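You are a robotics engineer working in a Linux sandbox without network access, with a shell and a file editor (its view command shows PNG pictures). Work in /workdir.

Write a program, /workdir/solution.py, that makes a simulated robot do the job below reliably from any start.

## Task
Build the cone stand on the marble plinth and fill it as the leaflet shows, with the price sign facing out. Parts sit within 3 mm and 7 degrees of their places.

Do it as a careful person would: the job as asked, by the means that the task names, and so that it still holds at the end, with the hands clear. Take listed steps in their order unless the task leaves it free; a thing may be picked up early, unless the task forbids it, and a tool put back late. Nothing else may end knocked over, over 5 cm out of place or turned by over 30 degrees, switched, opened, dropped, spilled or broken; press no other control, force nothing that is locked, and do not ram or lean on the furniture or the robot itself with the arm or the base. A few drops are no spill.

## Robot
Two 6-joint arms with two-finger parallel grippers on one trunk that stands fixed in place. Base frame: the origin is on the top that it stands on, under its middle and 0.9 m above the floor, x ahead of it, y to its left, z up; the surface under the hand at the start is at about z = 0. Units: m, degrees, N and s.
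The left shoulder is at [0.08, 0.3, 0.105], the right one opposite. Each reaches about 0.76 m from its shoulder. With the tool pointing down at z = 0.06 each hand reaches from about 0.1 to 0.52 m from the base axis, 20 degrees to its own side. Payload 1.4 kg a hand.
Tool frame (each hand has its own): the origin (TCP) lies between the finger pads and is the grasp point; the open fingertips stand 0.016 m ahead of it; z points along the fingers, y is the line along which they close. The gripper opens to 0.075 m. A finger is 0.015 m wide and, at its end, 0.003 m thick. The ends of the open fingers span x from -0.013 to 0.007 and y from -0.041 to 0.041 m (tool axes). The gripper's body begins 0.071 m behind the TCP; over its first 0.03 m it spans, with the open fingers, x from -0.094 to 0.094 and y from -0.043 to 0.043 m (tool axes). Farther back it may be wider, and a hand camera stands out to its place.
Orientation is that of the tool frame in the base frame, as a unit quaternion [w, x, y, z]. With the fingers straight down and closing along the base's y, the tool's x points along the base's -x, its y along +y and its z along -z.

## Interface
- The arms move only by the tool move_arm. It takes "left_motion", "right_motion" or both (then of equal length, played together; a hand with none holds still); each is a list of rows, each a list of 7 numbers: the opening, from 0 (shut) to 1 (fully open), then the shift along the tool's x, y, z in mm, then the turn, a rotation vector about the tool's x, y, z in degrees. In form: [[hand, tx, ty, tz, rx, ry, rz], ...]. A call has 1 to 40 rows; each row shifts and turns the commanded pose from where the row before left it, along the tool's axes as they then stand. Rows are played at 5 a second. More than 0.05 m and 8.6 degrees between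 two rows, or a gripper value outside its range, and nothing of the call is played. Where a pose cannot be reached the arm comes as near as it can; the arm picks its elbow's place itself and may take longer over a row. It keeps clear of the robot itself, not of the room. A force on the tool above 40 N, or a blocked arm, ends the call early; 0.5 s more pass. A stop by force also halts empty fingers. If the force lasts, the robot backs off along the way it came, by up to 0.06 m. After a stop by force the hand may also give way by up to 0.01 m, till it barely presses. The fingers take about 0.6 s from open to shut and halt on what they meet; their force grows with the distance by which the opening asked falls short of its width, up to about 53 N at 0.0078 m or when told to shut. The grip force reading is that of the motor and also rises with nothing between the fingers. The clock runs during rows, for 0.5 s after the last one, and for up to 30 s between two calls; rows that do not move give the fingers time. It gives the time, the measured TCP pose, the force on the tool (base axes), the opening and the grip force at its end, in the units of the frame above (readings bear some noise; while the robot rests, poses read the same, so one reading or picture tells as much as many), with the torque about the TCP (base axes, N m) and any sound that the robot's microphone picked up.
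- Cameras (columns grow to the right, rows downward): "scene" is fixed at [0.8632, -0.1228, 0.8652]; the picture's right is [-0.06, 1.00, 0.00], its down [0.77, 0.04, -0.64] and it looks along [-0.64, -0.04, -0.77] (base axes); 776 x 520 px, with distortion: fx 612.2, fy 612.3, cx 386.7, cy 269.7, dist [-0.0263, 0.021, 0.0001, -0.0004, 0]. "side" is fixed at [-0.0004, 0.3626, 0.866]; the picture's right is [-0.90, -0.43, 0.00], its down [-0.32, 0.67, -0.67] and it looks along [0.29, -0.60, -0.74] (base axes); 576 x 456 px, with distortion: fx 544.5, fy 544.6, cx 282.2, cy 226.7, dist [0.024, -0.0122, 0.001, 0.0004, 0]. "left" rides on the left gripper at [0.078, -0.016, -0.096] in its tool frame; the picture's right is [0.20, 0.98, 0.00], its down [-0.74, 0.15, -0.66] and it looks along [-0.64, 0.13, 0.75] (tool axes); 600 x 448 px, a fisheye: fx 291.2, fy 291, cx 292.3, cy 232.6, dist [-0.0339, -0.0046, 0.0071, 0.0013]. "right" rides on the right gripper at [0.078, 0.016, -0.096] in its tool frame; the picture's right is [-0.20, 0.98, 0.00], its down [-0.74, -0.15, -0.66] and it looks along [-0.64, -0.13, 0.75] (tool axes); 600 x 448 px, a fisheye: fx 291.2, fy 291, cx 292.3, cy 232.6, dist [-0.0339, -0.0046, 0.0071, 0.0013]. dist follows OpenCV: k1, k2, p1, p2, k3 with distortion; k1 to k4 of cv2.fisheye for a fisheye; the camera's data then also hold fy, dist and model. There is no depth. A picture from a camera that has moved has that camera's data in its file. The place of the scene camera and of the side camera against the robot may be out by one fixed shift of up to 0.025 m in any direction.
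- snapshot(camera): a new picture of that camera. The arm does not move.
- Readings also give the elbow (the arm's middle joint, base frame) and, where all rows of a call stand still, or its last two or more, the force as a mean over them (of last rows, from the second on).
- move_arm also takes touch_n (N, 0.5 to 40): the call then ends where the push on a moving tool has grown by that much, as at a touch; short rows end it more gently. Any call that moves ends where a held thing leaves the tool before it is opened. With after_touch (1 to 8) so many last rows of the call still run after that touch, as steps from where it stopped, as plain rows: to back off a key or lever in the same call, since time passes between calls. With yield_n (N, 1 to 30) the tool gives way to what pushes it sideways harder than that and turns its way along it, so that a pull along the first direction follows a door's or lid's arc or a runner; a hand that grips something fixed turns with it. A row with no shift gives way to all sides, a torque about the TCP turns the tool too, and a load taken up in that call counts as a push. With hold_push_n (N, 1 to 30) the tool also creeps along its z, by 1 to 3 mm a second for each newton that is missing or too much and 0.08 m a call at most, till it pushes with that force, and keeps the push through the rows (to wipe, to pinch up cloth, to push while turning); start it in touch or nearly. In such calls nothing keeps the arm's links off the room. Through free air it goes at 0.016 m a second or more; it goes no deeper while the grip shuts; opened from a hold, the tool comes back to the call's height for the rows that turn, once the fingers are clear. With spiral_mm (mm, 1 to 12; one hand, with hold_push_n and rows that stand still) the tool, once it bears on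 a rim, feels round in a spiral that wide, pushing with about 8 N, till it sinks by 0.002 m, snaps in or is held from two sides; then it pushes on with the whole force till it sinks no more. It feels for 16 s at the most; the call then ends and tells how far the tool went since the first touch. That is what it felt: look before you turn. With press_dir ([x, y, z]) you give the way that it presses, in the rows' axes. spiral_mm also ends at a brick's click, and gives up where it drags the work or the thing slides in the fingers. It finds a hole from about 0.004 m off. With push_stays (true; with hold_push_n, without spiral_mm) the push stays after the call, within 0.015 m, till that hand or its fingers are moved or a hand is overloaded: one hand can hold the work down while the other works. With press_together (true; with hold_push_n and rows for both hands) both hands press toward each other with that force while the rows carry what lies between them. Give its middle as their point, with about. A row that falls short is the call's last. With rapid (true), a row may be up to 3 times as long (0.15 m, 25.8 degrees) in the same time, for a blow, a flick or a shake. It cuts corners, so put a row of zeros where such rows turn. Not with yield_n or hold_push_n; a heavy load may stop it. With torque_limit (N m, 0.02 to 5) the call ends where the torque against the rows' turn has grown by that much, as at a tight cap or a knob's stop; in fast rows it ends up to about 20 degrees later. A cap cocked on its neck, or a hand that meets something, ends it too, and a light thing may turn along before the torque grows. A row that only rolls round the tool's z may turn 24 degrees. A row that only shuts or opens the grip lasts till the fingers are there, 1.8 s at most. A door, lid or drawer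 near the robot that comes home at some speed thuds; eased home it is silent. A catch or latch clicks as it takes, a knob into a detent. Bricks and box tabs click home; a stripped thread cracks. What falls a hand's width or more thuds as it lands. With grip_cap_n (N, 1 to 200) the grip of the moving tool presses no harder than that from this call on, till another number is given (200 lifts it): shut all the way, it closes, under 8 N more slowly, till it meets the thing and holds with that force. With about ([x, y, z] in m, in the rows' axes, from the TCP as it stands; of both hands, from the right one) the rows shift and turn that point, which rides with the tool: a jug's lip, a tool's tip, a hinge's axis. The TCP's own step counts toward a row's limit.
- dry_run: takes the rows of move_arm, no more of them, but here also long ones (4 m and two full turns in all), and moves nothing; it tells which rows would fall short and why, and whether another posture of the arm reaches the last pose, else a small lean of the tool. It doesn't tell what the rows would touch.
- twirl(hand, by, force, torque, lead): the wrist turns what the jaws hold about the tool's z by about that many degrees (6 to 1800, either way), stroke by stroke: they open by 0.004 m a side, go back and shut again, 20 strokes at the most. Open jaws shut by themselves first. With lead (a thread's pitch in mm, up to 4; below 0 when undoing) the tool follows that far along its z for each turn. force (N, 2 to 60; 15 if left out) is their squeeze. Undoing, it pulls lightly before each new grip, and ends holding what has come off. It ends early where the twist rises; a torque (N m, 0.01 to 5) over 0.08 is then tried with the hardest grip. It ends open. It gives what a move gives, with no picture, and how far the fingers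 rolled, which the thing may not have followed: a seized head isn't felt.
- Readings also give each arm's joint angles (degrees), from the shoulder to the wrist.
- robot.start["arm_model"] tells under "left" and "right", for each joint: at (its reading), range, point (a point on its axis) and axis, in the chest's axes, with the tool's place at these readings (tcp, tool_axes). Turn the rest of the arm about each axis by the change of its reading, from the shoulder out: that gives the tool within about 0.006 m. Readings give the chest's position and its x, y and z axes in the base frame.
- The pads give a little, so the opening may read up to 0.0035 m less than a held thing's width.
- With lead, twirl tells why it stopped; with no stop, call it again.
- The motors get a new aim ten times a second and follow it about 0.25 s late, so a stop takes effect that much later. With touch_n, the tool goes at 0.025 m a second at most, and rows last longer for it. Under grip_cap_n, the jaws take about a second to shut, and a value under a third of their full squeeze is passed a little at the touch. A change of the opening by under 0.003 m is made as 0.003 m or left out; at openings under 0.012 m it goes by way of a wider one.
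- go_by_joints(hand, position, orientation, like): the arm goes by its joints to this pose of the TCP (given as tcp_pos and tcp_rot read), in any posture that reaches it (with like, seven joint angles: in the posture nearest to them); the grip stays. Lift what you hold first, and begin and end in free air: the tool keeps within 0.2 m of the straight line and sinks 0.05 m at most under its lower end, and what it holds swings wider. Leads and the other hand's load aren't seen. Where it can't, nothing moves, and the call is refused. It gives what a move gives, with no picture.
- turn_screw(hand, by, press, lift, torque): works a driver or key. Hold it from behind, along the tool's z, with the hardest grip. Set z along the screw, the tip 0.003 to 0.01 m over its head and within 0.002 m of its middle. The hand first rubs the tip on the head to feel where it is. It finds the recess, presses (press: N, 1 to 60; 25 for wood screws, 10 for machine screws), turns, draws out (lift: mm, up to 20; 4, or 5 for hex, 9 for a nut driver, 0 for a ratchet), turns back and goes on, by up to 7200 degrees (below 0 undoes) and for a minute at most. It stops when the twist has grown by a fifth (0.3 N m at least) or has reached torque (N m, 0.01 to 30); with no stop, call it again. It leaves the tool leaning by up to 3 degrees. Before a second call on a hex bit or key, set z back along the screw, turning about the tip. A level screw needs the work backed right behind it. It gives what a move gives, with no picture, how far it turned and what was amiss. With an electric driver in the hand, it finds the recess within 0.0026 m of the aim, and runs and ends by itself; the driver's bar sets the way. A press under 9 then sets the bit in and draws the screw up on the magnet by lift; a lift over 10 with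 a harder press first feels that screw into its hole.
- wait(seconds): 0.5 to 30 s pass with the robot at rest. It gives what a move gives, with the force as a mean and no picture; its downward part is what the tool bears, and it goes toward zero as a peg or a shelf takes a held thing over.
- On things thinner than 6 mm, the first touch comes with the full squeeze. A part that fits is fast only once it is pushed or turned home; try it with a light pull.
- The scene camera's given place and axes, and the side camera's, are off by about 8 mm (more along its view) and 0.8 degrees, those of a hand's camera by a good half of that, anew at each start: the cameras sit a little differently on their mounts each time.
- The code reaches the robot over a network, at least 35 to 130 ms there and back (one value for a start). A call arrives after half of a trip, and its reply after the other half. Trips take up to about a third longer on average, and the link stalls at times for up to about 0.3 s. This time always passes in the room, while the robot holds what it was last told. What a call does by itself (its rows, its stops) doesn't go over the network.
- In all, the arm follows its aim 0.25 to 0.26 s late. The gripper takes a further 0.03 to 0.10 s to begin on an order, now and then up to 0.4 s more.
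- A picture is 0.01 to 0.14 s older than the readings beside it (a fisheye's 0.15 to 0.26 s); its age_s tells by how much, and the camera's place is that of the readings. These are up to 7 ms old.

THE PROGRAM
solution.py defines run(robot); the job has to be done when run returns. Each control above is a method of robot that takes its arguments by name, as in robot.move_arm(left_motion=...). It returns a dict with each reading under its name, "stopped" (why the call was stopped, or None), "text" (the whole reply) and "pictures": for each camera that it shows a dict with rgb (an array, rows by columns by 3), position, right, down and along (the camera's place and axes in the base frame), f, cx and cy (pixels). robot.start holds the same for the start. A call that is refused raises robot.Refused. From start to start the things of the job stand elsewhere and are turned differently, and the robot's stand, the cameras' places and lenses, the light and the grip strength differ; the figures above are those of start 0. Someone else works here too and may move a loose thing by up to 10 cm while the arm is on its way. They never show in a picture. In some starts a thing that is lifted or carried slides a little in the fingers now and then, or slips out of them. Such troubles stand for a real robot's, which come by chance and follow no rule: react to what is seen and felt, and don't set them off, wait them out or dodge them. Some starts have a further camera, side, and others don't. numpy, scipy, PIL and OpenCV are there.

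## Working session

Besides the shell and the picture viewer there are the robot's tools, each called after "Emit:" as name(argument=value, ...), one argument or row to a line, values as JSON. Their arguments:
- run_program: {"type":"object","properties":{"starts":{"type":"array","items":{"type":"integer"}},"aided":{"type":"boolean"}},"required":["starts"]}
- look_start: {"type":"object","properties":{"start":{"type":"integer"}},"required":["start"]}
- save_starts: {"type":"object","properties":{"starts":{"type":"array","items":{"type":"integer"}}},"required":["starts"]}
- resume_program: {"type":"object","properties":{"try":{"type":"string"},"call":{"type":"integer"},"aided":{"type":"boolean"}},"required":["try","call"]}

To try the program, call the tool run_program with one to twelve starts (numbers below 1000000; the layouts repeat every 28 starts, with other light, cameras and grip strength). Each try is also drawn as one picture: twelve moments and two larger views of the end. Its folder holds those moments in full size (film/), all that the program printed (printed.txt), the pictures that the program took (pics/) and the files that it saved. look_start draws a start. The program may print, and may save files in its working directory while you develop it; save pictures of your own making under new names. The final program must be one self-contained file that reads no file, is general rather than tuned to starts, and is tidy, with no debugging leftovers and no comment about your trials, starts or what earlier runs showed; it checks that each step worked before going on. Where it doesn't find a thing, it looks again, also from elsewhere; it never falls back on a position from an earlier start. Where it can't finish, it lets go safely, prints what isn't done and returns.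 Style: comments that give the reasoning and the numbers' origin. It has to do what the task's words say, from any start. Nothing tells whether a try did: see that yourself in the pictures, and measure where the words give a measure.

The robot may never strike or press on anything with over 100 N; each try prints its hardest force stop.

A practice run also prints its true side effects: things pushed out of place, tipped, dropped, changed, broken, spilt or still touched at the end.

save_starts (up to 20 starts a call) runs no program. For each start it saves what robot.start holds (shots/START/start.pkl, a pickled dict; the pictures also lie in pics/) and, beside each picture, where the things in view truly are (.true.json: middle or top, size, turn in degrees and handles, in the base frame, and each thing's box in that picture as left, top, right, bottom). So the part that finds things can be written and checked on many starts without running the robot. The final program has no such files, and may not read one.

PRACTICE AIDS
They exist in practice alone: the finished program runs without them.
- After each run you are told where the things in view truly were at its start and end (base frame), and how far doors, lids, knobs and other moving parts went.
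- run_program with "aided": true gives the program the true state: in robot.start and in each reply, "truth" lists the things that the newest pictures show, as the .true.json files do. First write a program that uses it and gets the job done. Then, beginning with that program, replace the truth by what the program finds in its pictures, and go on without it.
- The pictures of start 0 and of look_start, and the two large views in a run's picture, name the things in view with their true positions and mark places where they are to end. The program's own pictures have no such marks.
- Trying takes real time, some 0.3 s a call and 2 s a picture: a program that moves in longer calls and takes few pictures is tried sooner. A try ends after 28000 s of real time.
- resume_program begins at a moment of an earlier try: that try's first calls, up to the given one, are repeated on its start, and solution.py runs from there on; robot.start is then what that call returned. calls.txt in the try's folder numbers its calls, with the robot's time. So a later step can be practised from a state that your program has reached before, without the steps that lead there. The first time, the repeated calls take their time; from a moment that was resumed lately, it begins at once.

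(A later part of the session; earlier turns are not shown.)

Emit:
run_program(
  starts=[114,116,120,130,139,125],
  aided=true,
)

```text
start 114: the program ran to its end; ended at 1616 s after 498 calls; force stops 0; side effects: none; picture: runs/011_start114/film.png
truly, at the start (base frame, m): marble plinth middle [0.27, 0.027, 0.011], turned -178.0 degrees; pink upright middle [0.207, -0.3, 0.054], turned -2.0 degrees; pink upright middle [0.297, -0.303, 0.054], turned -2.0 degrees; white holed shelf middle [0.292, -0.183, 0.028], turned -2.0 degrees; price sign middle [0.387, -0.307, 0.036], turned -92.0 degrees; red snack cone middle [0.567, 0.35, 0.067], turned -168.0 degrees; yellow snack cone middle [0.355, 0.488, 0.027], turned -146.0 degrees; green snack cone middle [0.374, 0.267, 0.027], turned -150.0 degrees; wooden cone board middle [0.401, 0.36, 0.03], turned -85.0 degrees; wooden parts board middle [0.289, -0.233, 0.012], turned -92.0 degrees; purple mug middle [0.587, -0.429, 0.046], turned 13.0 degrees; water bottle cap middle [0.374, 0.517, 0.007], turned -85.0 degrees; water bottle middle [0.671, 0.433, 0.106], turned -93.0 degrees; leaflet middle [0.534, -0.017, 0.133], turned -92.0 degrees; zested lime middle [0.73, -0.16, 0.027], turned -159.0 degrees; small black dish middle [0.755, -0.175, 0.015], turned -90.0 degrees
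truly, at the end (base frame, m): marble plinth middle [0.27, 0.027, 0.011], turned -178.0 degrees; pink upright middle [0.386, 0.017, 0.052], turned 92.0 degrees; pink upright middle [0.156, 0.009, 0.052], turned 92.0 degrees; white holed shelf middle [0.271, 0.013, 0.082], turned 2.0 degrees; price sign middle [0.269, 0.067, 0.034], turned -177.0 degrees; red snack cone middle [0.338, 0.015, 0.075], turned 123.0 degrees; yellow snack cone middle [0.271, 0.012, 0.075], turned 70.0 degrees; green snack cone middle [0.204, 0.01, 0.075], turned 122.0 degrees; water bottle cap middle [0.374, 0.517, 0.007], turned -85.0 degrees; wooden cone board middle [0.401, 0.36, 0.03], turned -85.0 degrees
gn is no longer where it was
#454 1406s look l prsi-18/138(23)>24/136(566)>46/129(10111)
#456 1413s look l prsi-11/158(4)>28/150(79)>64/148(8455)
#459 1426s look s pl+31/40(0)
#461 1435s look l pl+112/135(0) prsi?22/156(1)>33/155(64)
#463 1444s look l pl+90/106(2) prsi?23/142(3)>36/140(116)
#465 1450s look l pl+61/76(1) prsi?1/156(2)>8/156(50)
#467 1455s look l pl+99/121(2) prsi?9/146(29)>10/146(32)
#470 1467s look l pl+65/76(0) prsi?8/76(1)>9/39(25) DET[boca [374.9 515.1  -0. ] 38/40]
#472 1474s look l pl+77/100(1) DET[prsi [ 396.6 -113.3   16. ] 95/130]
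#475 1492s look l prsi+41/49(11)
#475 1492s plan price sign -inf right direct 2s
#475 !! no good grasp brings the price sign on
#481 1529s look r prsi+39/49(5)
#481 1529s plan price sign -inf right direct 2s
#481 !! no good grasp brings the price sign on
#483 1538s look r pl+63/79(1) prsi+32/32(5)
#483 1538s plan price sign -inf right direct 2s
#483 !! no good grasp brings the price sign on
#485 1547s look r pl+23/24(0) prsi+38/43(12)
#485 1547s plan price sign -inf right direct 2s
#485 !! no good grasp brings the price sign on
#487 1558s look r pl+69/81(3) prsi+37/54(3)
#487 1558s plan price sign -inf right direct 2s
#487 !! no good grasp brings the price sign on
#489 1569s look r pl+20/25(0) prsi+39/48(2)
#489 1569s plan price sign -inf right direct 2s
#489 !! no good grasp brings the price sign on
#492 1582s look r prsi+38/51(1)
#492 1582s plan price sign -inf right direct 1s
#492 !! no good grasp brings the price sign on
#494 1593s look r pl+42/53(1) prsi+29/31(1)
#494 1593s plan price sign -inf right direct 2s
#494 !! no good grasp brings the price sign on
#496 1602s look r prsi+39/49(1)
#496 1602s plan price sign -inf right direct 2s
#496 !! no good grasp brings the price sign on
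Not in place: price sign
right [2.9, 0.52, -0.27, 0.0, -0.66, -0.4] [-0.28, 0.03, 0.69, 3.33, -1.86, -0.4] [0.0, 0.05, 0.0, 0.51, 0.55, 0.0] [0.0, 0.0, -0.0, -0.0, 0.0, 0.0] [-0.97, -0.24, 1.31, -0.12, 0.11, 0.16]
left [-1.0, -7.58, -0.72, -0.27, -0.74, -1.14] [-0.79, 0.15, -0.3, -0.26, 2.89, -6.21] [0.0, 0.05, 0.05, 0.46, 0.81, 0.0] [0.0, 0.0, 0.0, 0.0, 0.0, -0.0] [-2.76, -2.98, -2.17, -0.26, -0.15, 0.06]
   pl [264.1  22.4   0.3] pabo [ 276.3 -239.1   -0.2] cobo [403.4 352.4  -0.1] le [527.2 -28.3  -0. ] sh [263.9   8.6  82.3] fiup [149.4   7.4  52.5] seup [379.4   9.4  52.8] prsi [ 396.3 -145.3    5.4] reco [331.3   9.3  73.2] yeco [263.7   7.4  73.2] grco [197.    7.8  72.9] boca [380. 511.  -0.]
real 2594 s, cpu 153 s

start 116: the program ran to its end; ended at 1543 s after 566 calls; force stops 0; side effects: cone sign is still touched; picture: runs/011_start116/film.png
truly, at the start (base frame, m): marble plinth middle [0.264, -0.202, 0.011], turned -56.0 degrees; pink upright middle [0.245, -0.615, 0.054], turned 7.0 degrees; pink upright middle [0.334, -0.605, 0.054], turned 7.0 degrees; white holed shelf middle [0.311, -0.487, 0.028], turned 7.0 degrees; price sign middle [0.423, -0.594, 0.036], turned -83.0 degrees; red snack cone middle [0.51, -0.017, 0.027], turned 111.0 degrees; yellow snack cone middle [0.402, 0.06, 0.027], turned 81.0 degrees; green snack cone middle [0.396, 0.231, 0.027], turned -88.0 degrees; water bottle cap middle [0.382, 0.263, 0.007], turned -90.0 degrees; leaflet middle [0.525, -0.285, 0.133], turned -83.0 degrees; wooden cone board middle [0.42, 0.101, 0.03], turned -89.0 degrees; wooden parts board middle [0.316, -0.537, 0.012], turned -83.0 degrees; water bottle middle [0.678, 0.154, 0.106], turned -98.0 degrees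; zested lime middle [0.73, -0.41, 0.027], turned -159.0 degrees; small black dish middle [0.755, -0.425, 0.015], turned -90.0 degrees; empty flavouring bottle middle [0.776, -0.402, 0.029], turned -90.0 degrees
truly, at the end (base frame, m): marble plinth middle [0.219, -0.161, 0.011], turned -56.0 degrees; pink upright middle [0.296, -0.248, 0.052], turned 34.0 degrees; pink upright middle [0.166, -0.058, 0.052], turned 34.0 degrees; white holed shelf middle [0.231, -0.153, 0.082], turned 124.0 degrees; price sign middle [0.208, -0.608, 0.05], turned -178.0 degrees; red snack cone middle [0.192, -0.098, 0.075], turned 20.0 degrees; yellow snack cone middle [0.23, -0.154, 0.075], turned 35.0 degrees; green snack cone middle [0.268, -0.209, 0.075], turned -127.0 degrees; wooden parts board middle [0.311, -0.537, 0.012], turned -84.0 degrees; leaflet middle [0.525, -0.285, 0.133], turned -83.0 degrees
2(0) pabo+91/104(0) prsi+49/62(0) boca?13/40(3)>14/40(5) | slid [  8.8   5.3 -14.9  -4.6  -6.6 -10.5] sd [1.7 0.4 1.2 0.3 0.8 0.2]
#530 1424s look r pl+25/27(0) pabo+87/104(1) prsi+35/47(0) boca?9/40(5)>9/40(5) | slid [  8.6   5.4 -15.   -4.4  -6.3 -10.8] sd [1.8 0.5 1.4 0.4 1.5 0.3]
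#531 1426s WATCH
#533 1428s look r pl+47/47(0) pabo+95/102(1) prsi+49/63(1) boca?8/40(6)>23/40(33) | slid [  8.5   5.4 -14.8  -4.5  -6.4 -10.7] sd [1.7 0.4 1.2 0.3 1.  0.3]
#537 1432s look r pl+42/42(0) pabo+94/104(2) prsi+52/63(0) boca?12/40(2)>8/40(1) | slid [  8.6   5.3 -14.7  -4.6  -6.5 -10.6] sd [1.6 0.4 1.1 0.3 0.8 0.2]
#539 1434s look r pl+40/42(0) pabo+92/104(1) prsi+51/63(0) boca?13/40(1)>14/40(2) | slid [  8.6   5.3 -14.7  -4.6  -6.5 -10.6] sd [1.6 0.4 1.1 0.2 0.7 0.2]
   #541 TEXT ['the right tool went since the first touch: [-0.0022, -0.0026, -0.0037]']
#543 1455s look r pabo+92/100(1) prsi+34/47(0) boca?8/40(1)>9/40(4) | slid [  8.8   5.2 -14.8  -4.6  -6.7 -10.5] sd [1.7 0.6 1.3 0.4 1.4 0.4]
#544 1458s WATCH
#547 1461s look r pl+47/47(0) pabo+94/101(1) prsi+52/61(1) boca?10/40(1)>8/40(2) | slid [  9.2   5.2 -14.9  -4.6  -7.3 -10.5] sd [1.6 0.4 1.1 0.3 0.9 0.3]
#551 1465s look r pl+40/40(0) pabo+96/104(3) prsi+52/62(1) boca?11/40(4)>10/40(6) | slid [  9.    5.2 -14.9  -4.7  -7.1 -10.5] sd [1.6 0.4 1.  0.3 0.8 0.2]
   #553 TEXT ['the right tool went since the first touch: [0.002, -0.0051, -0.0062]']
#555 1487s look r pabo+73/86(3) prsi+24/37(7) boca?16/40(2)>17/40(12) | slid [  8.8   5.1 -15.6  -4.3  -6.8  -9.4] sd [1.8 0.6 1.2 0.5 1.6 0.4]
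#556 1490s WATCH
#560 1513s look l prsi+30/123(10)>109/124(182) | slid [-2.1  7.4 -2.6 -0.5 -1.7 -1.7] sd [1.7 1.7 0.9 1.2 0.6 0.8]
#563 !! the right hand is held up: something is in its way
Not in place: price sign
right [0.13, 3.22, -1.49, 0.07, -0.8, 0.39] [0.27, -0.17, 0.45, 0.49, -0.74, 4.37] [0.0, 0.06, -0.01, 0.44, 0.79, 0.0] [0.0, 0.0, 0.0, 0.0, 0.0, 0.0] [4.64, -4.5, 2.74, -0.62, 0.08, -0.29]
left [-0.65, -2.79, -2.38, -0.03, -1.19, 0.41] [0.29, 0.47, -0.39, 2.22, 0.31, -2.45] [0.0, 0.04, 0.16, 0.32, 0.59, 0.0] [0.0, -0.0, -0.0, -0.0, 0.0, 0.0] [0.93, 1.24, 6.0, 0.2, -0.06, 0.11]
   pl [ 214.  -160.5    0.2] pabo [ 315.5 -535.4   -0.2] cobo [412.  104.1  -0.1] le [ 521.1 -281.2   -0. ] sh [ 225.3 -153.1   82.3] fiup [158.9 -58.9  52.6] seup [ 291.7 -246.4   52.9] prsi [ 209.9 -615.5   45.6] reco [186.  -97.9  72.9] yeco [ 224.9 -153.4   73. ] grco [ 263.5 -208.1   73.1] boca [ 349.6 -769.     0. ]
real 2627 s, cpu 137 s

start 120: the program ran to its end; ended at 1908 s after 774 calls; force stops 0; side effects: none; picture: runs/011_start120/film.png
truly, at the start (base frame, m): marble plinth middle [0.253, 0.062, 0.011], turned -163.0 degrees; pink upright middle [0.233, -0.315, 0.054], turned 0.0 degrees; pink upright middle [0.323, -0.315, 0.054], turned 0.0 degrees; white holed shelf middle [0.313, -0.195, 0.028], turned 0.0 degrees; price sign middle [0.413, -0.315, 0.036], turned -90.0 degrees; red snack cone middle [0.361, 0.276, 0.027], turned -45.0 degrees; yellow snack cone middle [0.568, 0.371, 0.067], turned -151.0 degrees; green snack cone middle [0.571, 0.306, 0.023], turned -104.0 degrees; wooden cone board middle [0.403, 0.355, 0.03], turned -90.0 degrees; wooden parts board middle [0.313, -0.245, 0.012], turned -90.0 degrees;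 water bottle cap middle [0.382, 0.512, 0.007], turned -90.0 degrees; water bottle middle [0.678, 0.404, 0.106], turned -98.0 degrees; leaflet middle [0.549, -0.02, 0.133], turned -90.0 degrees; purple mug middle [0.705, -0.39, 0.046], turned 13.0 degrees; small black dish middle [0.755, -0.175, 0.015], turned -90.0 degrees; empty flavouring bottle middle [0.776, -0.152, 0.029], turned -90.0 degrees
truly, at the end (base frame, m): marble plinth middle [0.253, 0.062, 0.011], turned -162.0 degrees; pink upright middle [0.366, 0.083, 0.052], turned 108.0 degrees; pink upright middle [0.147, 0.013, 0.052], turned 108.0 degrees; white holed shelf middle [0.257, 0.049, 0.082], turned 18.0 degrees; price sign middle [0.193, 0.186, 0.003], turned -72.0 degrees; red snack cone middle [0.321, 0.068, 0.075], turned 29.0 degrees; yellow snack cone middle [0.257, 0.047, 0.075], turned 112.0 degrees; green snack cone middle [0.192, 0.027, 0.075], turned -148.0 degrees; water bottle cap middle [0.382, 0.512, 0.007], turned -90.0 degrees; wooden cone board middle [0.403, 0.356, 0.03], turned -90.0 degrees
 [1. 0. 0.] z [ 0.  1. -0.] w 57.0 tool z [-0. -0. -1.] lift 28
#716 1792s look l pl+50/56(1) prsi+151/157(2)
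#719 1796s look l pl+57/58(0) prsi+144/157(1)
#722 1799s look l pl+53/53(1) prsi+140/157(2)
#725 1803s look l pl+59/61(2) prsi+103/126(1) local [-17.7   0.2  13.3] | slid [0. 0. 0. 0. 0. 0.] sd [0.3 0.5 0.5 0.4 0.4 0.6] at [-21.6 -85.6  -9.2 -70.1  63.9 -65.9]
#725 1803s   held gap 56.9 grip 57
#725 1803s plan price sign -1.4 left via 1s
#725 1803s PLACE price sign stopover [193.7 184.7   3. ] release 1.5
#728 1819s look l pl+68/71(1) | slid [ 0.2  0.1  0.2  0.1 -0.3  0.2] sd [0.3 0.6 0.5 0.4 0.4 0.5] at [ 23.7 -96.3  -6.6 -68.9 -69.2  70. ]
#730 1820s look l pl+70/71(2) | slid [ 0.2  0.1  0.1 -0.  -0.3  0.2] sd [0.3 0.5 0.4 0.3 0.3 0.4] at [ 22.2 -97.   -7.3 -69.7 -68.5  68.7]
#733 1824s look l pl+64/66(1) | slid [ 0.1  0.1  0.1  0.  -0.2  0.2] sd [0.3 0.4 0.4 0.3 0.3 0.3] at [ 21.7 -97.3 -25.9 -69.7 -69.3  69.3]
#737 1829s look l pl+69/71(1) prsi+153/157(1)
#739 1835s look l pl+51/53(2) prsi+131/157(11)
#739 1835s plan price sign -4.5 left direct 0s
#739 1835s PICK price sign left at [195.1 184.8   2.8] grasp [  0.  -10.8  23.3] y [-1. -0. -0.] z [ 0.   0.9 -0.5] w 57.0 tool z [-0.5 -0.2 -0.9] lift 28
#743 1847s look l pl+59/65(1) prsi+119/154(1)
#747 1852s look l pl+59/67(0) prsi+116/154(2)
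#753 !! the left hand is held up: something is in its way
#755 1865s look l pl+57/59(1) prsi+135/160(13)
#755 1865s plan price sign -6.4 left via 1s
#755 1865s PICK price sign left at [195.  185.    2.9] grasp [  0.  -12.5  17. ] y [1. 0. 0.] z [ 0.  1. -0.] w 57.0 tool z [ 0. -0. -1.] lift 28
#759 1877s look l pl+73/74(1) prsi+152/157(2)
#762 1880s look l pl+63/68(4) prsi+145/157(1)
#771 !! the left hand is held up: something is in its way
Not in place: price sign
right [4.87, -0.67, -0.37, -0.24, -1.04, -0.15] [-0.1, 0.48, -0.12, 0.62, 0.22, 0.97] [0.0, 0.04, 0.04, 0.45, 0.74, 0.0] [-0.0, 0.0, -0.0, -0.0, -0.0, -0.0] [2.91, -2.1, -6.13, -0.04, 0.08, -0.15]
left [2.5, 0.76, -2.11, 0.27, -1.26, 0.46] [0.32, 0.55, 0.05, 0.05, -2.66, -1.12] [0.0, 0.04, -0.01, 0.48, 0.7, 0.0] [0.0, 0.0, 0.0, 0.0, 0.0, 0.0] [1.72, -4.3, 4.21, -0.21, 0.02, -0.27]
   pl [255.1  60.1   0.3] pabo [ 315.7 -247.7   -0.2] cobo [407.1 355.5  -0.1] le [551.6 -20.7  -0. ] sh [259.1  47.1  82.4] fiup [149.1  12.1  52.3] seup [369.   81.6  52.6] prsi [195.  185.    2.8] reco [323.4  66.6  73.3] yeco [259.2  45.9  73.2] grco [194.8  25.9  73.1] boca [385.3 512.   -0. ]
real 3044 s, cpu 125 s

start 130: the program ran to its end; ended at 1328 s after 496 calls; force stops 0; side effects: none; picture: runs/011_start130/film.png
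truly, at the start (base frame, m): marble plinth middle [0.183, -0.022, 0.011], turned -87.0 degrees; pink upright middle [0.22, -0.536, 0.054], turned 5.0 degrees; pink upright middle [0.309, -0.528, 0.054], turned 5.0 degrees; white holed shelf middle [0.288, -0.409, 0.028], turned 5.0 degrees; price sign middle [0.399, -0.519, 0.036], turned -85.0 degrees; red snack cone middle [0.423, 0.286, 0.027], turned -38.0 degrees; yellow snack cone middle [0.502, 0.269, 0.027], turned 102.0 degrees; green snack cone middle [0.517, 0.112, 0.027], turned -69.0 degrees; water bottle cap middle [0.382, 0.312, 0.007], turned -90.0 degrees; wooden cone board middle [0.438, 0.159, 0.03], turned -92.0 degrees; wooden parts board middle [0.293, -0.459, 0.012], turned -85.0 degrees; water bottle middle [0.678, 0.204, 0.106], turned -98.0 degrees
truly, at the end (base frame, m): marble plinth middle [0.183, -0.022, 0.011], turned -87.0 degrees; pink upright middle [0.203, -0.136, 0.052], turned 3.0 degrees; pink upright middle [0.19, 0.094, 0.052], turned -177.0 degrees; white holed shelf middle [0.197, -0.021, 0.082], turned 93.0 degrees; price sign middle [0.143, -0.024, 0.034], turned -87.0 degrees; red snack cone middle [0.193, 0.047, 0.075], turned -27.0 degrees; yellow snack cone middle [0.196, -0.02, 0.075], turned -162.0 degrees; green snack cone middle [0.2, -0.088, 0.075], turned -159.0 degrees; wooden parts board middle [0.293, -0.459, 0.012], turned -85.0 degrees; water bottle cap middle [0.382, 0.312, 0.007], turned -90.0 degrees
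truly, parts that move: gas lighter trigger slides from 0 (shut) to 6 (open) mm: -0 at the start, -0 to -0 on the way, -0 at the end
+87/98(0) prsi+75/131(13)>114/130(216) | slid [-6.5  0.8  1.8  2.4  0.7  2.3] sd [1.4 0.9 0.8 0.5 0.5 0.4] at [ 1.9  1.3 28.7  0.2  0.  -0.5]
#465 1237s look r pl+47/58(2) prsi+30/53(10)>33/51(102)>35/51(86)>35/48(87) | slid [-0.6  0.6 -0.4  0.1  2.8 -1.2] sd [5.6 0.6 7.1 0.8 6.  0.4] at [-7.8 -1.4 17.8 -0.1  2.  -4. ]
#466 1237s look l pl+77/93(0) prsi+67/132(11)>109/129(126) | slid [-4.9 -0.1  1.3  3.1  1.5  2.6] sd [1.5 0.9 0.9 0.5 0.6 0.4] at [-2.8 -2.8 16.8 -0.7  0.8  0.8]
#469 1240s look r pl+48/57(0) prsi+33/52(4) yeco?26/45(0)>27/45(14) | slid [-1.7 -1.6  1.2  2.8  1.3  2.8] sd [0.4 0.2 0.3 0.3 0.5 0.3] at [-2.5 -1.1 17.3  0.4 -0.2  0.1]
#470 1240s look l pl+80/94(0) prsi+104/132(1) yeco?37/66(0)>41/70(6) | slid [-1.6 -1.6  1.1  2.8  1.   2.9] sd [0.3 0.2 0.3 0.3 0.4 0.3] at [-2.5 -1.2 17.2  0.4 -0.4  0.1]
#472 1242s look r pl+48/58(1) prsi+34/52(1) yeco?22/43(0)>20/43(87) | slid [-1.6 -1.6  1.1  2.8  1.1  2.8] sd [0.3 0.2 0.3 0.2 0.4 0.3] at [ 0.  -0.6 15.9  0.1 -0.5 -0.4]
#473 1242s look l pl+80/94(0) prsi+97/132(1) yeco?38/67(0)>40/70(0) | slid [-1.6 -1.6  1.   2.8  1.1  2.9] sd [0.3 0.2 0.2 0.2 0.4 0.2] at [ 0.1 -0.7 15.8  0.1 -0.5 -0.3]
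#476 1245s look r pl+42/55(0) prsi+27/48(4)>43/49(145) | slid [-0.9  1.   2.3 -0.8  3.8 -2.7] sd [2.  0.3 2.3 0.4 4.  0.4] at [-0.5  3.9  8.5 -0.1  2.6 -7. ]
#477 1245s look l pl+77/95(0) prsi+62/116(21)>87/113(192) | slid [-5.6  0.5  1.1  2.8  0.5  2.2] sd [1.5 1.  1.  0.6 0.6 0.5] at [ 4.3  2.5  4.8 -0.6 -0.6 -0.8]
#483 1268s look r pl+48/54(1) prsi+52/76(1)
#485 1276s look r pl+93/108(1) prsi+111/136(5)
#485 1276s sits price sign True [-0.2  0.5 -1.1  0.5 -0.5 -0.2]
#485 1276s REVIEW
#487 1280s look r pl+98/107(0)
#491 1300s look r pl+36/55(3)
#494 1312s look r pl+67/82(1)
The stand is built and filled.
right [-2.61, 3.42, -2.32, -0.13, -1.53, 0.02] [0.01, 0.61, 0.1, 1.06, -0.96, 4.73] [0.0, 0.04, 0.03, 0.41, 0.65, 0.0] [-0.0, -0.0, -0.0, -0.0, -0.0, -0.0] [-1.99, -1.75, -2.82, -0.16, 0.1, 0.37]
left [-3.16, -3.8, -1.15, -0.12, -1.27, 0.13] [0.09, 0.57, 0.28, 0.66, -0.33, -3.13] [0.0, 0.05, 0.01, 0.37, 0.51, 0.0] [-0.0, 0.0, 0.0, 0.0, -0.0, 0.0] [-3.12, -3.25, 11.1, -0.13, -0.17, -0.0]
   pl [175.1 -23.3   0.2] pabo [ 284.6 -462.2   -0.2] cobo [432.2 157.8  -0.1] le [ 499.1 -215.2    0. ] sh [188.5 -23.   82.6] fiup [181.9  91.4  53.2] seup [ 194.1 -137.5   52.9] prsi [135.2 -25.   34.1] reco [185.1  44.8  73.1] yeco [188.  -22.1  73.3] grco [191.9 -89.7  73.5] boca [375.8 310.9  -0. ]
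real 2265 s, cpu 91 s

start 139: the program ran to its end; ended at 1059 s after 357 calls; force stops 0; side effects: none; picture: runs/011_start139/film.png
truly, at the start (base frame, m): marble plinth middle [0.28, -0.171, 0.011], turned 178.0 degrees; pink upright middle [0.224, -0.515, 0.054], turned -1.0 degrees; pink upright middle [0.314, -0.516, 0.054], turned -1.0 degrees; white holed shelf middle [0.307, -0.396, 0.028], turned -1.0 degrees; price sign middle [0.404, -0.518, 0.036], turned -91.0 degrees; red snack cone middle [0.526, 0.085, 0.027], turned -26.0 degrees; yellow snack cone middle [0.374, 0.092, 0.027], turned 162.0 degrees; green snack cone middle [0.272, 0.145, 0.077], turned 162.0 degrees; water bottle cap middle [0.382, 0.312, 0.007], turned -90.0 degrees; wooden cone board middle [0.403, 0.155, 0.03], turned -90.0 degrees; leaflet middle [0.546, -0.225, 0.133], turned -91.0 degrees; wooden parts board middle [0.306, -0.446, 0.012], turned -91.0 degrees; water bottle middle [0.678, 0.204, 0.106], turned -98.0 degrees; purple mug middle [0.679, -0.529, 0.046], turned -1.0 degrees; small black dish middle [0.755, -0.375, 0.015], turned -90.0 degrees; empty flavouring bottle middle [0.776, -0.352, 0.029], turned -90.0 degrees
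truly, at the end (base frame, m): marble plinth middle [0.28, -0.171, 0.011], turned 178.0 degrees; pink upright middle [0.395, -0.188, 0.052], turned 89.0 degrees; pink upright middle [0.165, -0.182, 0.052], turned 88.0 degrees; white holed shelf middle [0.28, -0.186, 0.082], turned -2.0 degrees; price sign middle [0.282, -0.131, 0.034], turned 178.0 degrees; red snack cone middle [0.348, -0.189, 0.075], turned 163.0 degrees; yellow snack cone middle [0.28, -0.186, 0.075], turned 59.0 degrees; green snack cone middle [0.212, -0.184, 0.075], turned 78.0 degrees; wooden parts board middle [0.306, -0.446, 0.012], turned -91.0 degrees; water bottle cap middle [0.382, 0.312, 0.007], turned -90.0 degrees
truly, parts that move: gas lighter trigger slides from 0 (shut) to 6 (open) mm: -0 at the start, -0 to -0 on the way, -0 at the end
 0.6]
#321 950s look r pl+34/38(2) prsi?0/0(-1) | slid [-0.7 -0.7  1.8  0.7  2.7 -0.9] sd [1.  1.5 0.5 1.  0.4 0.7] at [ 0.1 -0.4 16.3  0.1 -0.2  0.2]
#322 950s look l pl+69/81(0) prsi+72/111(1) | slid [-0.9 -0.5  1.7  0.7  2.5 -0.7] sd [0.9 1.4 0.4 0.8 0.4 0.7] at [-0.  -0.1 16.3  0.2 -0.2  0.4]
#325 955s look r pl+33/34(0) prsi?0/0(-1) | slid [-0.9 -0.5  1.7  0.7  2.5 -0.6] sd [0.9 1.6 0.9 1.8 0.7 0.9] at [ 1.2  1.4 14.  -0.9  1.   0.2]
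#326 955s look l pl+66/74(0) prsi+73/110(3) | slid [-1.8 -0.5  1.3  1.   4.2 -0.5] sd [0.8 1.3 0.4 1.2 0.5 0.8] at [ 1.3  1.7 13.5 -2.6  0.8  0.3]
#329 959s look r pl+37/43(1) prsi?0/8(-1) | slid [-1.8 -0.5  1.3  0.9  4.2 -0.5] sd [0.9 1.4 0.6 1.2 0.5 0.8] at [-1.   0.4 31.6 -0.6  0.3 -0.4]
#330 959s look l pl+81/90(2) prsi+84/121(2) | slid [-2.3 -0.2  1.3  0.8  4.2 -0.5] sd [0.8 1.2 0.3 0.9 0.4 0.7] at [-1.4  0.9 31.7 -0.6  0.4 -0.4]
#333 963s look r pl+32/38(0) prsi?0/0(-1) | slid [-2.3 -0.2  1.3  0.8  4.2 -0.5] sd [0.8 1.2 0.5 0.9 0.4 0.7] at [-0.4 -0.4 16.1  0.   0.1  0. ]
#334 963s look l pl+69/81(1) prsi+63/102(1) | slid [-2.3 -0.2  1.2  0.8  3.9 -0.3] sd [0.7 1.1 0.4 0.8 0.4 0.6] at [-0.4 -0.3 16.   0.3  0.   0.2]
#337 968s look r pl+24/27(0) prsi?0/0(-1) | slid [-2.3 -0.2  1.2  0.8  3.9 -0.3] sd [0.8 1.4 1.  1.8 0.8 0.9] at [ 0.5 -0.8  0.1  0.1 -0.   0.2]
#338 968s look l pl+56/68(1) prsi+53/83(2) | slid [-2.5 -0.3  0.8  0.5  5.1 -0.6] sd [0.8 1.2 0.4 1.3 0.5 0.7] at [ 0.5 -1.  -0.5 -1.1  0.3 -0.1]
#344 992s look r pl+36/45(1) prsi?0/7(-1)
#346 998s look r pl+56/59(2) prsi+96/118(1)
#346 998s sits price sign True [ 1.  -0.  -2.2 -0.2 -0.  -0. ]
#346 998s REVIEW
#349 1015s look r pl+86/99(1)
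#353 1036s look r pl+68/79(0)
#355 1042s look r pl+105/114(1)
The stand is built and filled.
right [2.17, 1.98, -2.4, -0.13, -1.07, -0.02] [-0.01, 0.32, 0.13, 0.41, 0.12, 4.59] [0.0, 0.04, -0.01, 0.46, 0.49, 0.0] [-0.0, -0.0, -0.0, 0.0, -0.0, -0.0] [-3.24, -7.0, -6.63, -0.21, -0.23, 0.18]
left [-1.51, -3.18, -0.25, -0.16, -0.34, -0.42] [-0.29, -0.69, 0.31, -0.62, 2.38, -1.96] [0.0, 0.08, -0.04, 0.42, 0.5, 0.0] [-0.0, 0.0, -0.0, 0.0, -0.0, -0.0] [4.81, 6.04, 3.93, 0.18, 0.04, -0.07]
   pl [ 280.3 -171.6    0.2] pabo [ 306.2 -447.5   -0.1] cobo [403.8 155.1  -0.1] le [ 546.1 -226.5   -0. ] sh [ 279.5 -186.    82.2] fiup [ 164.7 -182.2   51.4] seup [ 394.7 -189.1   52.2] prsi [ 281.7 -131.5   33.7] reco [ 347.4 -189.4   73.1] yeco [ 279.3 -186.1   73.1] grco [ 211.3 -184.3   72.9] boca [ 248.3 -748.9   -0. ]
real 1863 s, cpu 94 s

start 125: the program ran to its end; ended at 1116 s after 376 calls; force stops 0; side effects: none; picture: runs/011_start125/film.png
truly, at the start (base frame, m): marble plinth middle [0.271, -0.113, 0.011], turned -25.0 degrees; pink upright middle [0.225, -0.497, 0.054], turned 0.0 degrees; pink upright middle [0.315, -0.497, 0.054], turned 0.0 degrees; white holed shelf middle [0.305, -0.377, 0.028], turned 0.0 degrees; price sign middle [0.405, -0.496, 0.036], turned -90.0 degrees; red snack cone middle [0.543, 0.082, 0.027], turned 70.0 degrees; yellow snack cone middle [0.344, 0.285, 0.027], turned 39.0 degrees; green snack cone middle [0.4, 0.095, 0.027], turned 124.0 degrees; water bottle cap middle [0.382, 0.312, 0.007], turned -90.0 degrees; wooden cone board middle [0.403, 0.155, 0.03], turned -90.0 degrees; leaflet middle [0.54, -0.2, 0.133], turned -90.0 degrees; wooden parts board middle [0.305, -0.427, 0.012], turned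 -90.0 degrees; water bottle middle [0.678, 0.204, 0.106], turned -98.0 degrees; zested lime middle [0.73, -0.36, 0.027], turned -159.0 degrees; small black dish middle [0.755, -0.375, 0.015], turned -90.0 degrees; empty flavouring bottle middle [0.776, -0.352, 0.029], turned -90.0 degrees
truly, at the end (base frame, m): marble plinth middle [0.271, -0.113, 0.011], turned -25.0 degrees; pink upright middle [0.381, -0.149, 0.052], turned 65.0 degrees; pink upright middle [0.173, -0.051, 0.052], turned 65.0 degrees; white holed shelf middle [0.276, -0.1, 0.082], turned -25.0 degrees; price sign middle [0.254, -0.149, 0.034], turned -26.0 degrees; red snack cone middle [0.216, -0.07, 0.075], turned 140.0 degrees; yellow snack cone middle [0.278, -0.101, 0.075], turned 50.0 degrees; green snack cone middle [0.338, -0.13, 0.075], turned -26.0 degrees; wooden parts board middle [0.305, -0.427, 0.012], turned -90.0 degrees; water bottle cap middle [0.382, 0.312, 0.007], turned -90.0 degrees
truly, parts that move: gas lighter trigger slides from 0 (shut) to 6 (open) mm: -0 at the start, -0 to -0 on the way, -0 at the end
 1009s look r pl+27/31(2) prsi+44/52(0) | slid [-0.4  0.3  0.3  0.1  1.6 -0. ] sd [0.9 0.3 0.8 0.3 0.8 0.3] at [-2.4  1.3 27.6  0.   0.1  0.1]
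#341 1012s look r pl+24/26(0) prsi+47/52(1) | slid [-0.6  0.3  0.1  0.1  1.9  0. ] sd [0.9 0.3 0.7 0.3 0.6 0.2] at [ 0.   0.4 16.5  0.1 -0.2  0.1]
#344 1015s look r pl+20/26(0) prsi+48/51(1) | slid [-0.7  0.3  0.   0.1  2.5  0.1] sd [1.  0.3 0.9 0.4 1.  0.3] at [ 0.3 -0.1 11.4 -0.  -0.7  0.2]
#345 1017s WATCH
#348 1031s look l pl+94/108(1) prsi+32/34(8) | slid [-1.1 -0.1  1.9 -0.1  1.5  0.1] sd [0.4 1.3 0.4 0.5 0.6 0.5] at [-0.9  1.5 27.8 -0.2  0.4  0.1]
#350 1033s look r pl+25/31(0) prsi+43/53(1) | slid [-1.3 -0.2  2.5 -0.1  1.6  0.2] sd [0.4 0.2 0.4 0.3 0.6 0.3] at [-1.2  1.2 29.7 -0.   0.1 -0. ]
#351 1033s look l pl+99/109(0) prsi+26/31(0) | slid [-1.2 -0.2  2.4 -0.1  1.6  0.2] sd [0.3 0.2 0.3 0.3 0.5 0.3] at [-1.2  1.2 29.7 -0.   0.2 -0. ]
#354 1036s look r pl+22/26(0) prsi+44/53(1) | slid [-1.4 -0.2  2.5 -0.1  1.7  0.1] sd [0.4 0.2 0.4 0.3 0.5 0.2] at [ 0.4 -0.5 16.6  0.1 -0.3 -0.1]
#355 1036s look l pl+97/108(0) prsi+35/39(2) | slid [-1.2 -0.2  2.5 -0.1  1.4  0.1] sd [0.2 0.2 0.3 0.3 0.5 0.3] at [ 0.4 -0.5 16.7  0.1  0.  -0.1]
#358 1039s look r pl+17/25(0) prsi+37/43(1) | slid [-2.1 -0.3  2.5 -0.2  2.7  0.3] sd [0.7 0.2 0.6 0.4 1.  0.3] at [ 0.2 -0.4  4.5 -0.4 -1.2 -0.1]
#359 1039s look l pl+89/104(1) prsi+36/41(7) | slid [-1.3 -0.3  2.2 -0.3  1.1  0.3] sd [0.3 0.2 0.4 0.4 0.6 0.3] at [ 0.3 -0.4  4.7 -0.5  0.4 -0.1]
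#364 1057s look r pl+29/39(0) prsi+60/62(1)
#367 1067s look r pl+50/56(1) prsi+88/138(2)
#367 1067s sits price sign True [ 0.5 -0.2 -1.1 -0.   0.2 -0.1]
#367 1067s REVIEW
#369 1077s look r pl+73/86(7)
#372 1090s look r pl+64/71(14)
#375 1108s look r pl+70/84(4)
The stand is built and filled.
right [5.59, 0.78, -3.52, -0.12, -0.36, -0.79] [-0.55, -0.4, 0.38, 3.96, 2.47, -0.79] [0.0, 0.05, -0.0, 0.47, 0.56, 0.0] [0.0, -0.0, -0.0, -0.0, 0.0, -0.0] [2.2, -0.66, -6.24, -0.09, 0.33, 0.34]
left [-5.87, 6.13, -2.2, 0.05, -1.05, 0.04] [0.03, 0.36, -0.45, 0.74, -0.99, 2.61] [0.0, 0.05, 0.07, 0.31, 0.75, 0.0] [0.0, 0.0, 0.0, -0.0, 0.0, 0.0] [-1.94, 5.09, -2.0, 0.08, 0.07, -0.0]
   pl [ 260.5 -110.6    0.3] pabo [ 292.2 -426.6   -0.2] cobo [394.4 156.1  -0.1] le [ 528.5 -199.9    0. ] sh [266.1 -98.   82.4] fiup [162.8 -48.3  53. ] seup [ 370.4 -147.6   52.7] prsi [ 243.2 -146.8   34.4] reco [206.1 -67.4  73.2] yeco [267.4 -98.9  73.2] grco [ 327.6 -128.3   73. ] boca [374.1 314.   -0. ]
real 1994 s, cpu 81 s
```

```bash
cd /workdir; ls; ls src dev runs; wc -l src/*.py
```

```text
__pycache__
a1.py
a2.py
a3.py
a4.py
a5.py
ana.py
cal18.pkl
cm.py
dev
dv.py
fake.py
geo.py
kin0.py
mk.sh
mont.py
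pics
rp.py
runs
sh.py
shots
solution.py
src
src_v1
start0
t1.py
t10.py
t11.py
t12.py
t13.py
t14.py
t2.py
t3.py
t4.py
t5.py
t6.py
t7.py
t8.py
t9.py
tr.py
v
zm.py
dev:
hook.py
m1.py
m2.py
m3.py
x1.py
x2.py
x3.py
x4.py
x_cal18.py
x_lib.py

runs:
002_start1
004_start0
005_start18
006_start18
007_start18
008_start0
008_start21
008_start27
008_start5
009_start11
009_start3
010_start0
010_start5
011_start114
011_start116
011_start120
011_start125
011_start130
011_start139

src:
p1_maths.py
p2_shapes.py
p3_belief.py
p4_vision.py
p5_plan.py
p6_move.py
p7_job.py
  196 src/p1_maths.py
  268 src/p2_shapes.py
  276 src/p3_belief.py
  342 src/p4_vision.py
  222 src/p5_plan.py
  189 src/p6_move.py
  399 src/p7_job.py
 1892 total
```

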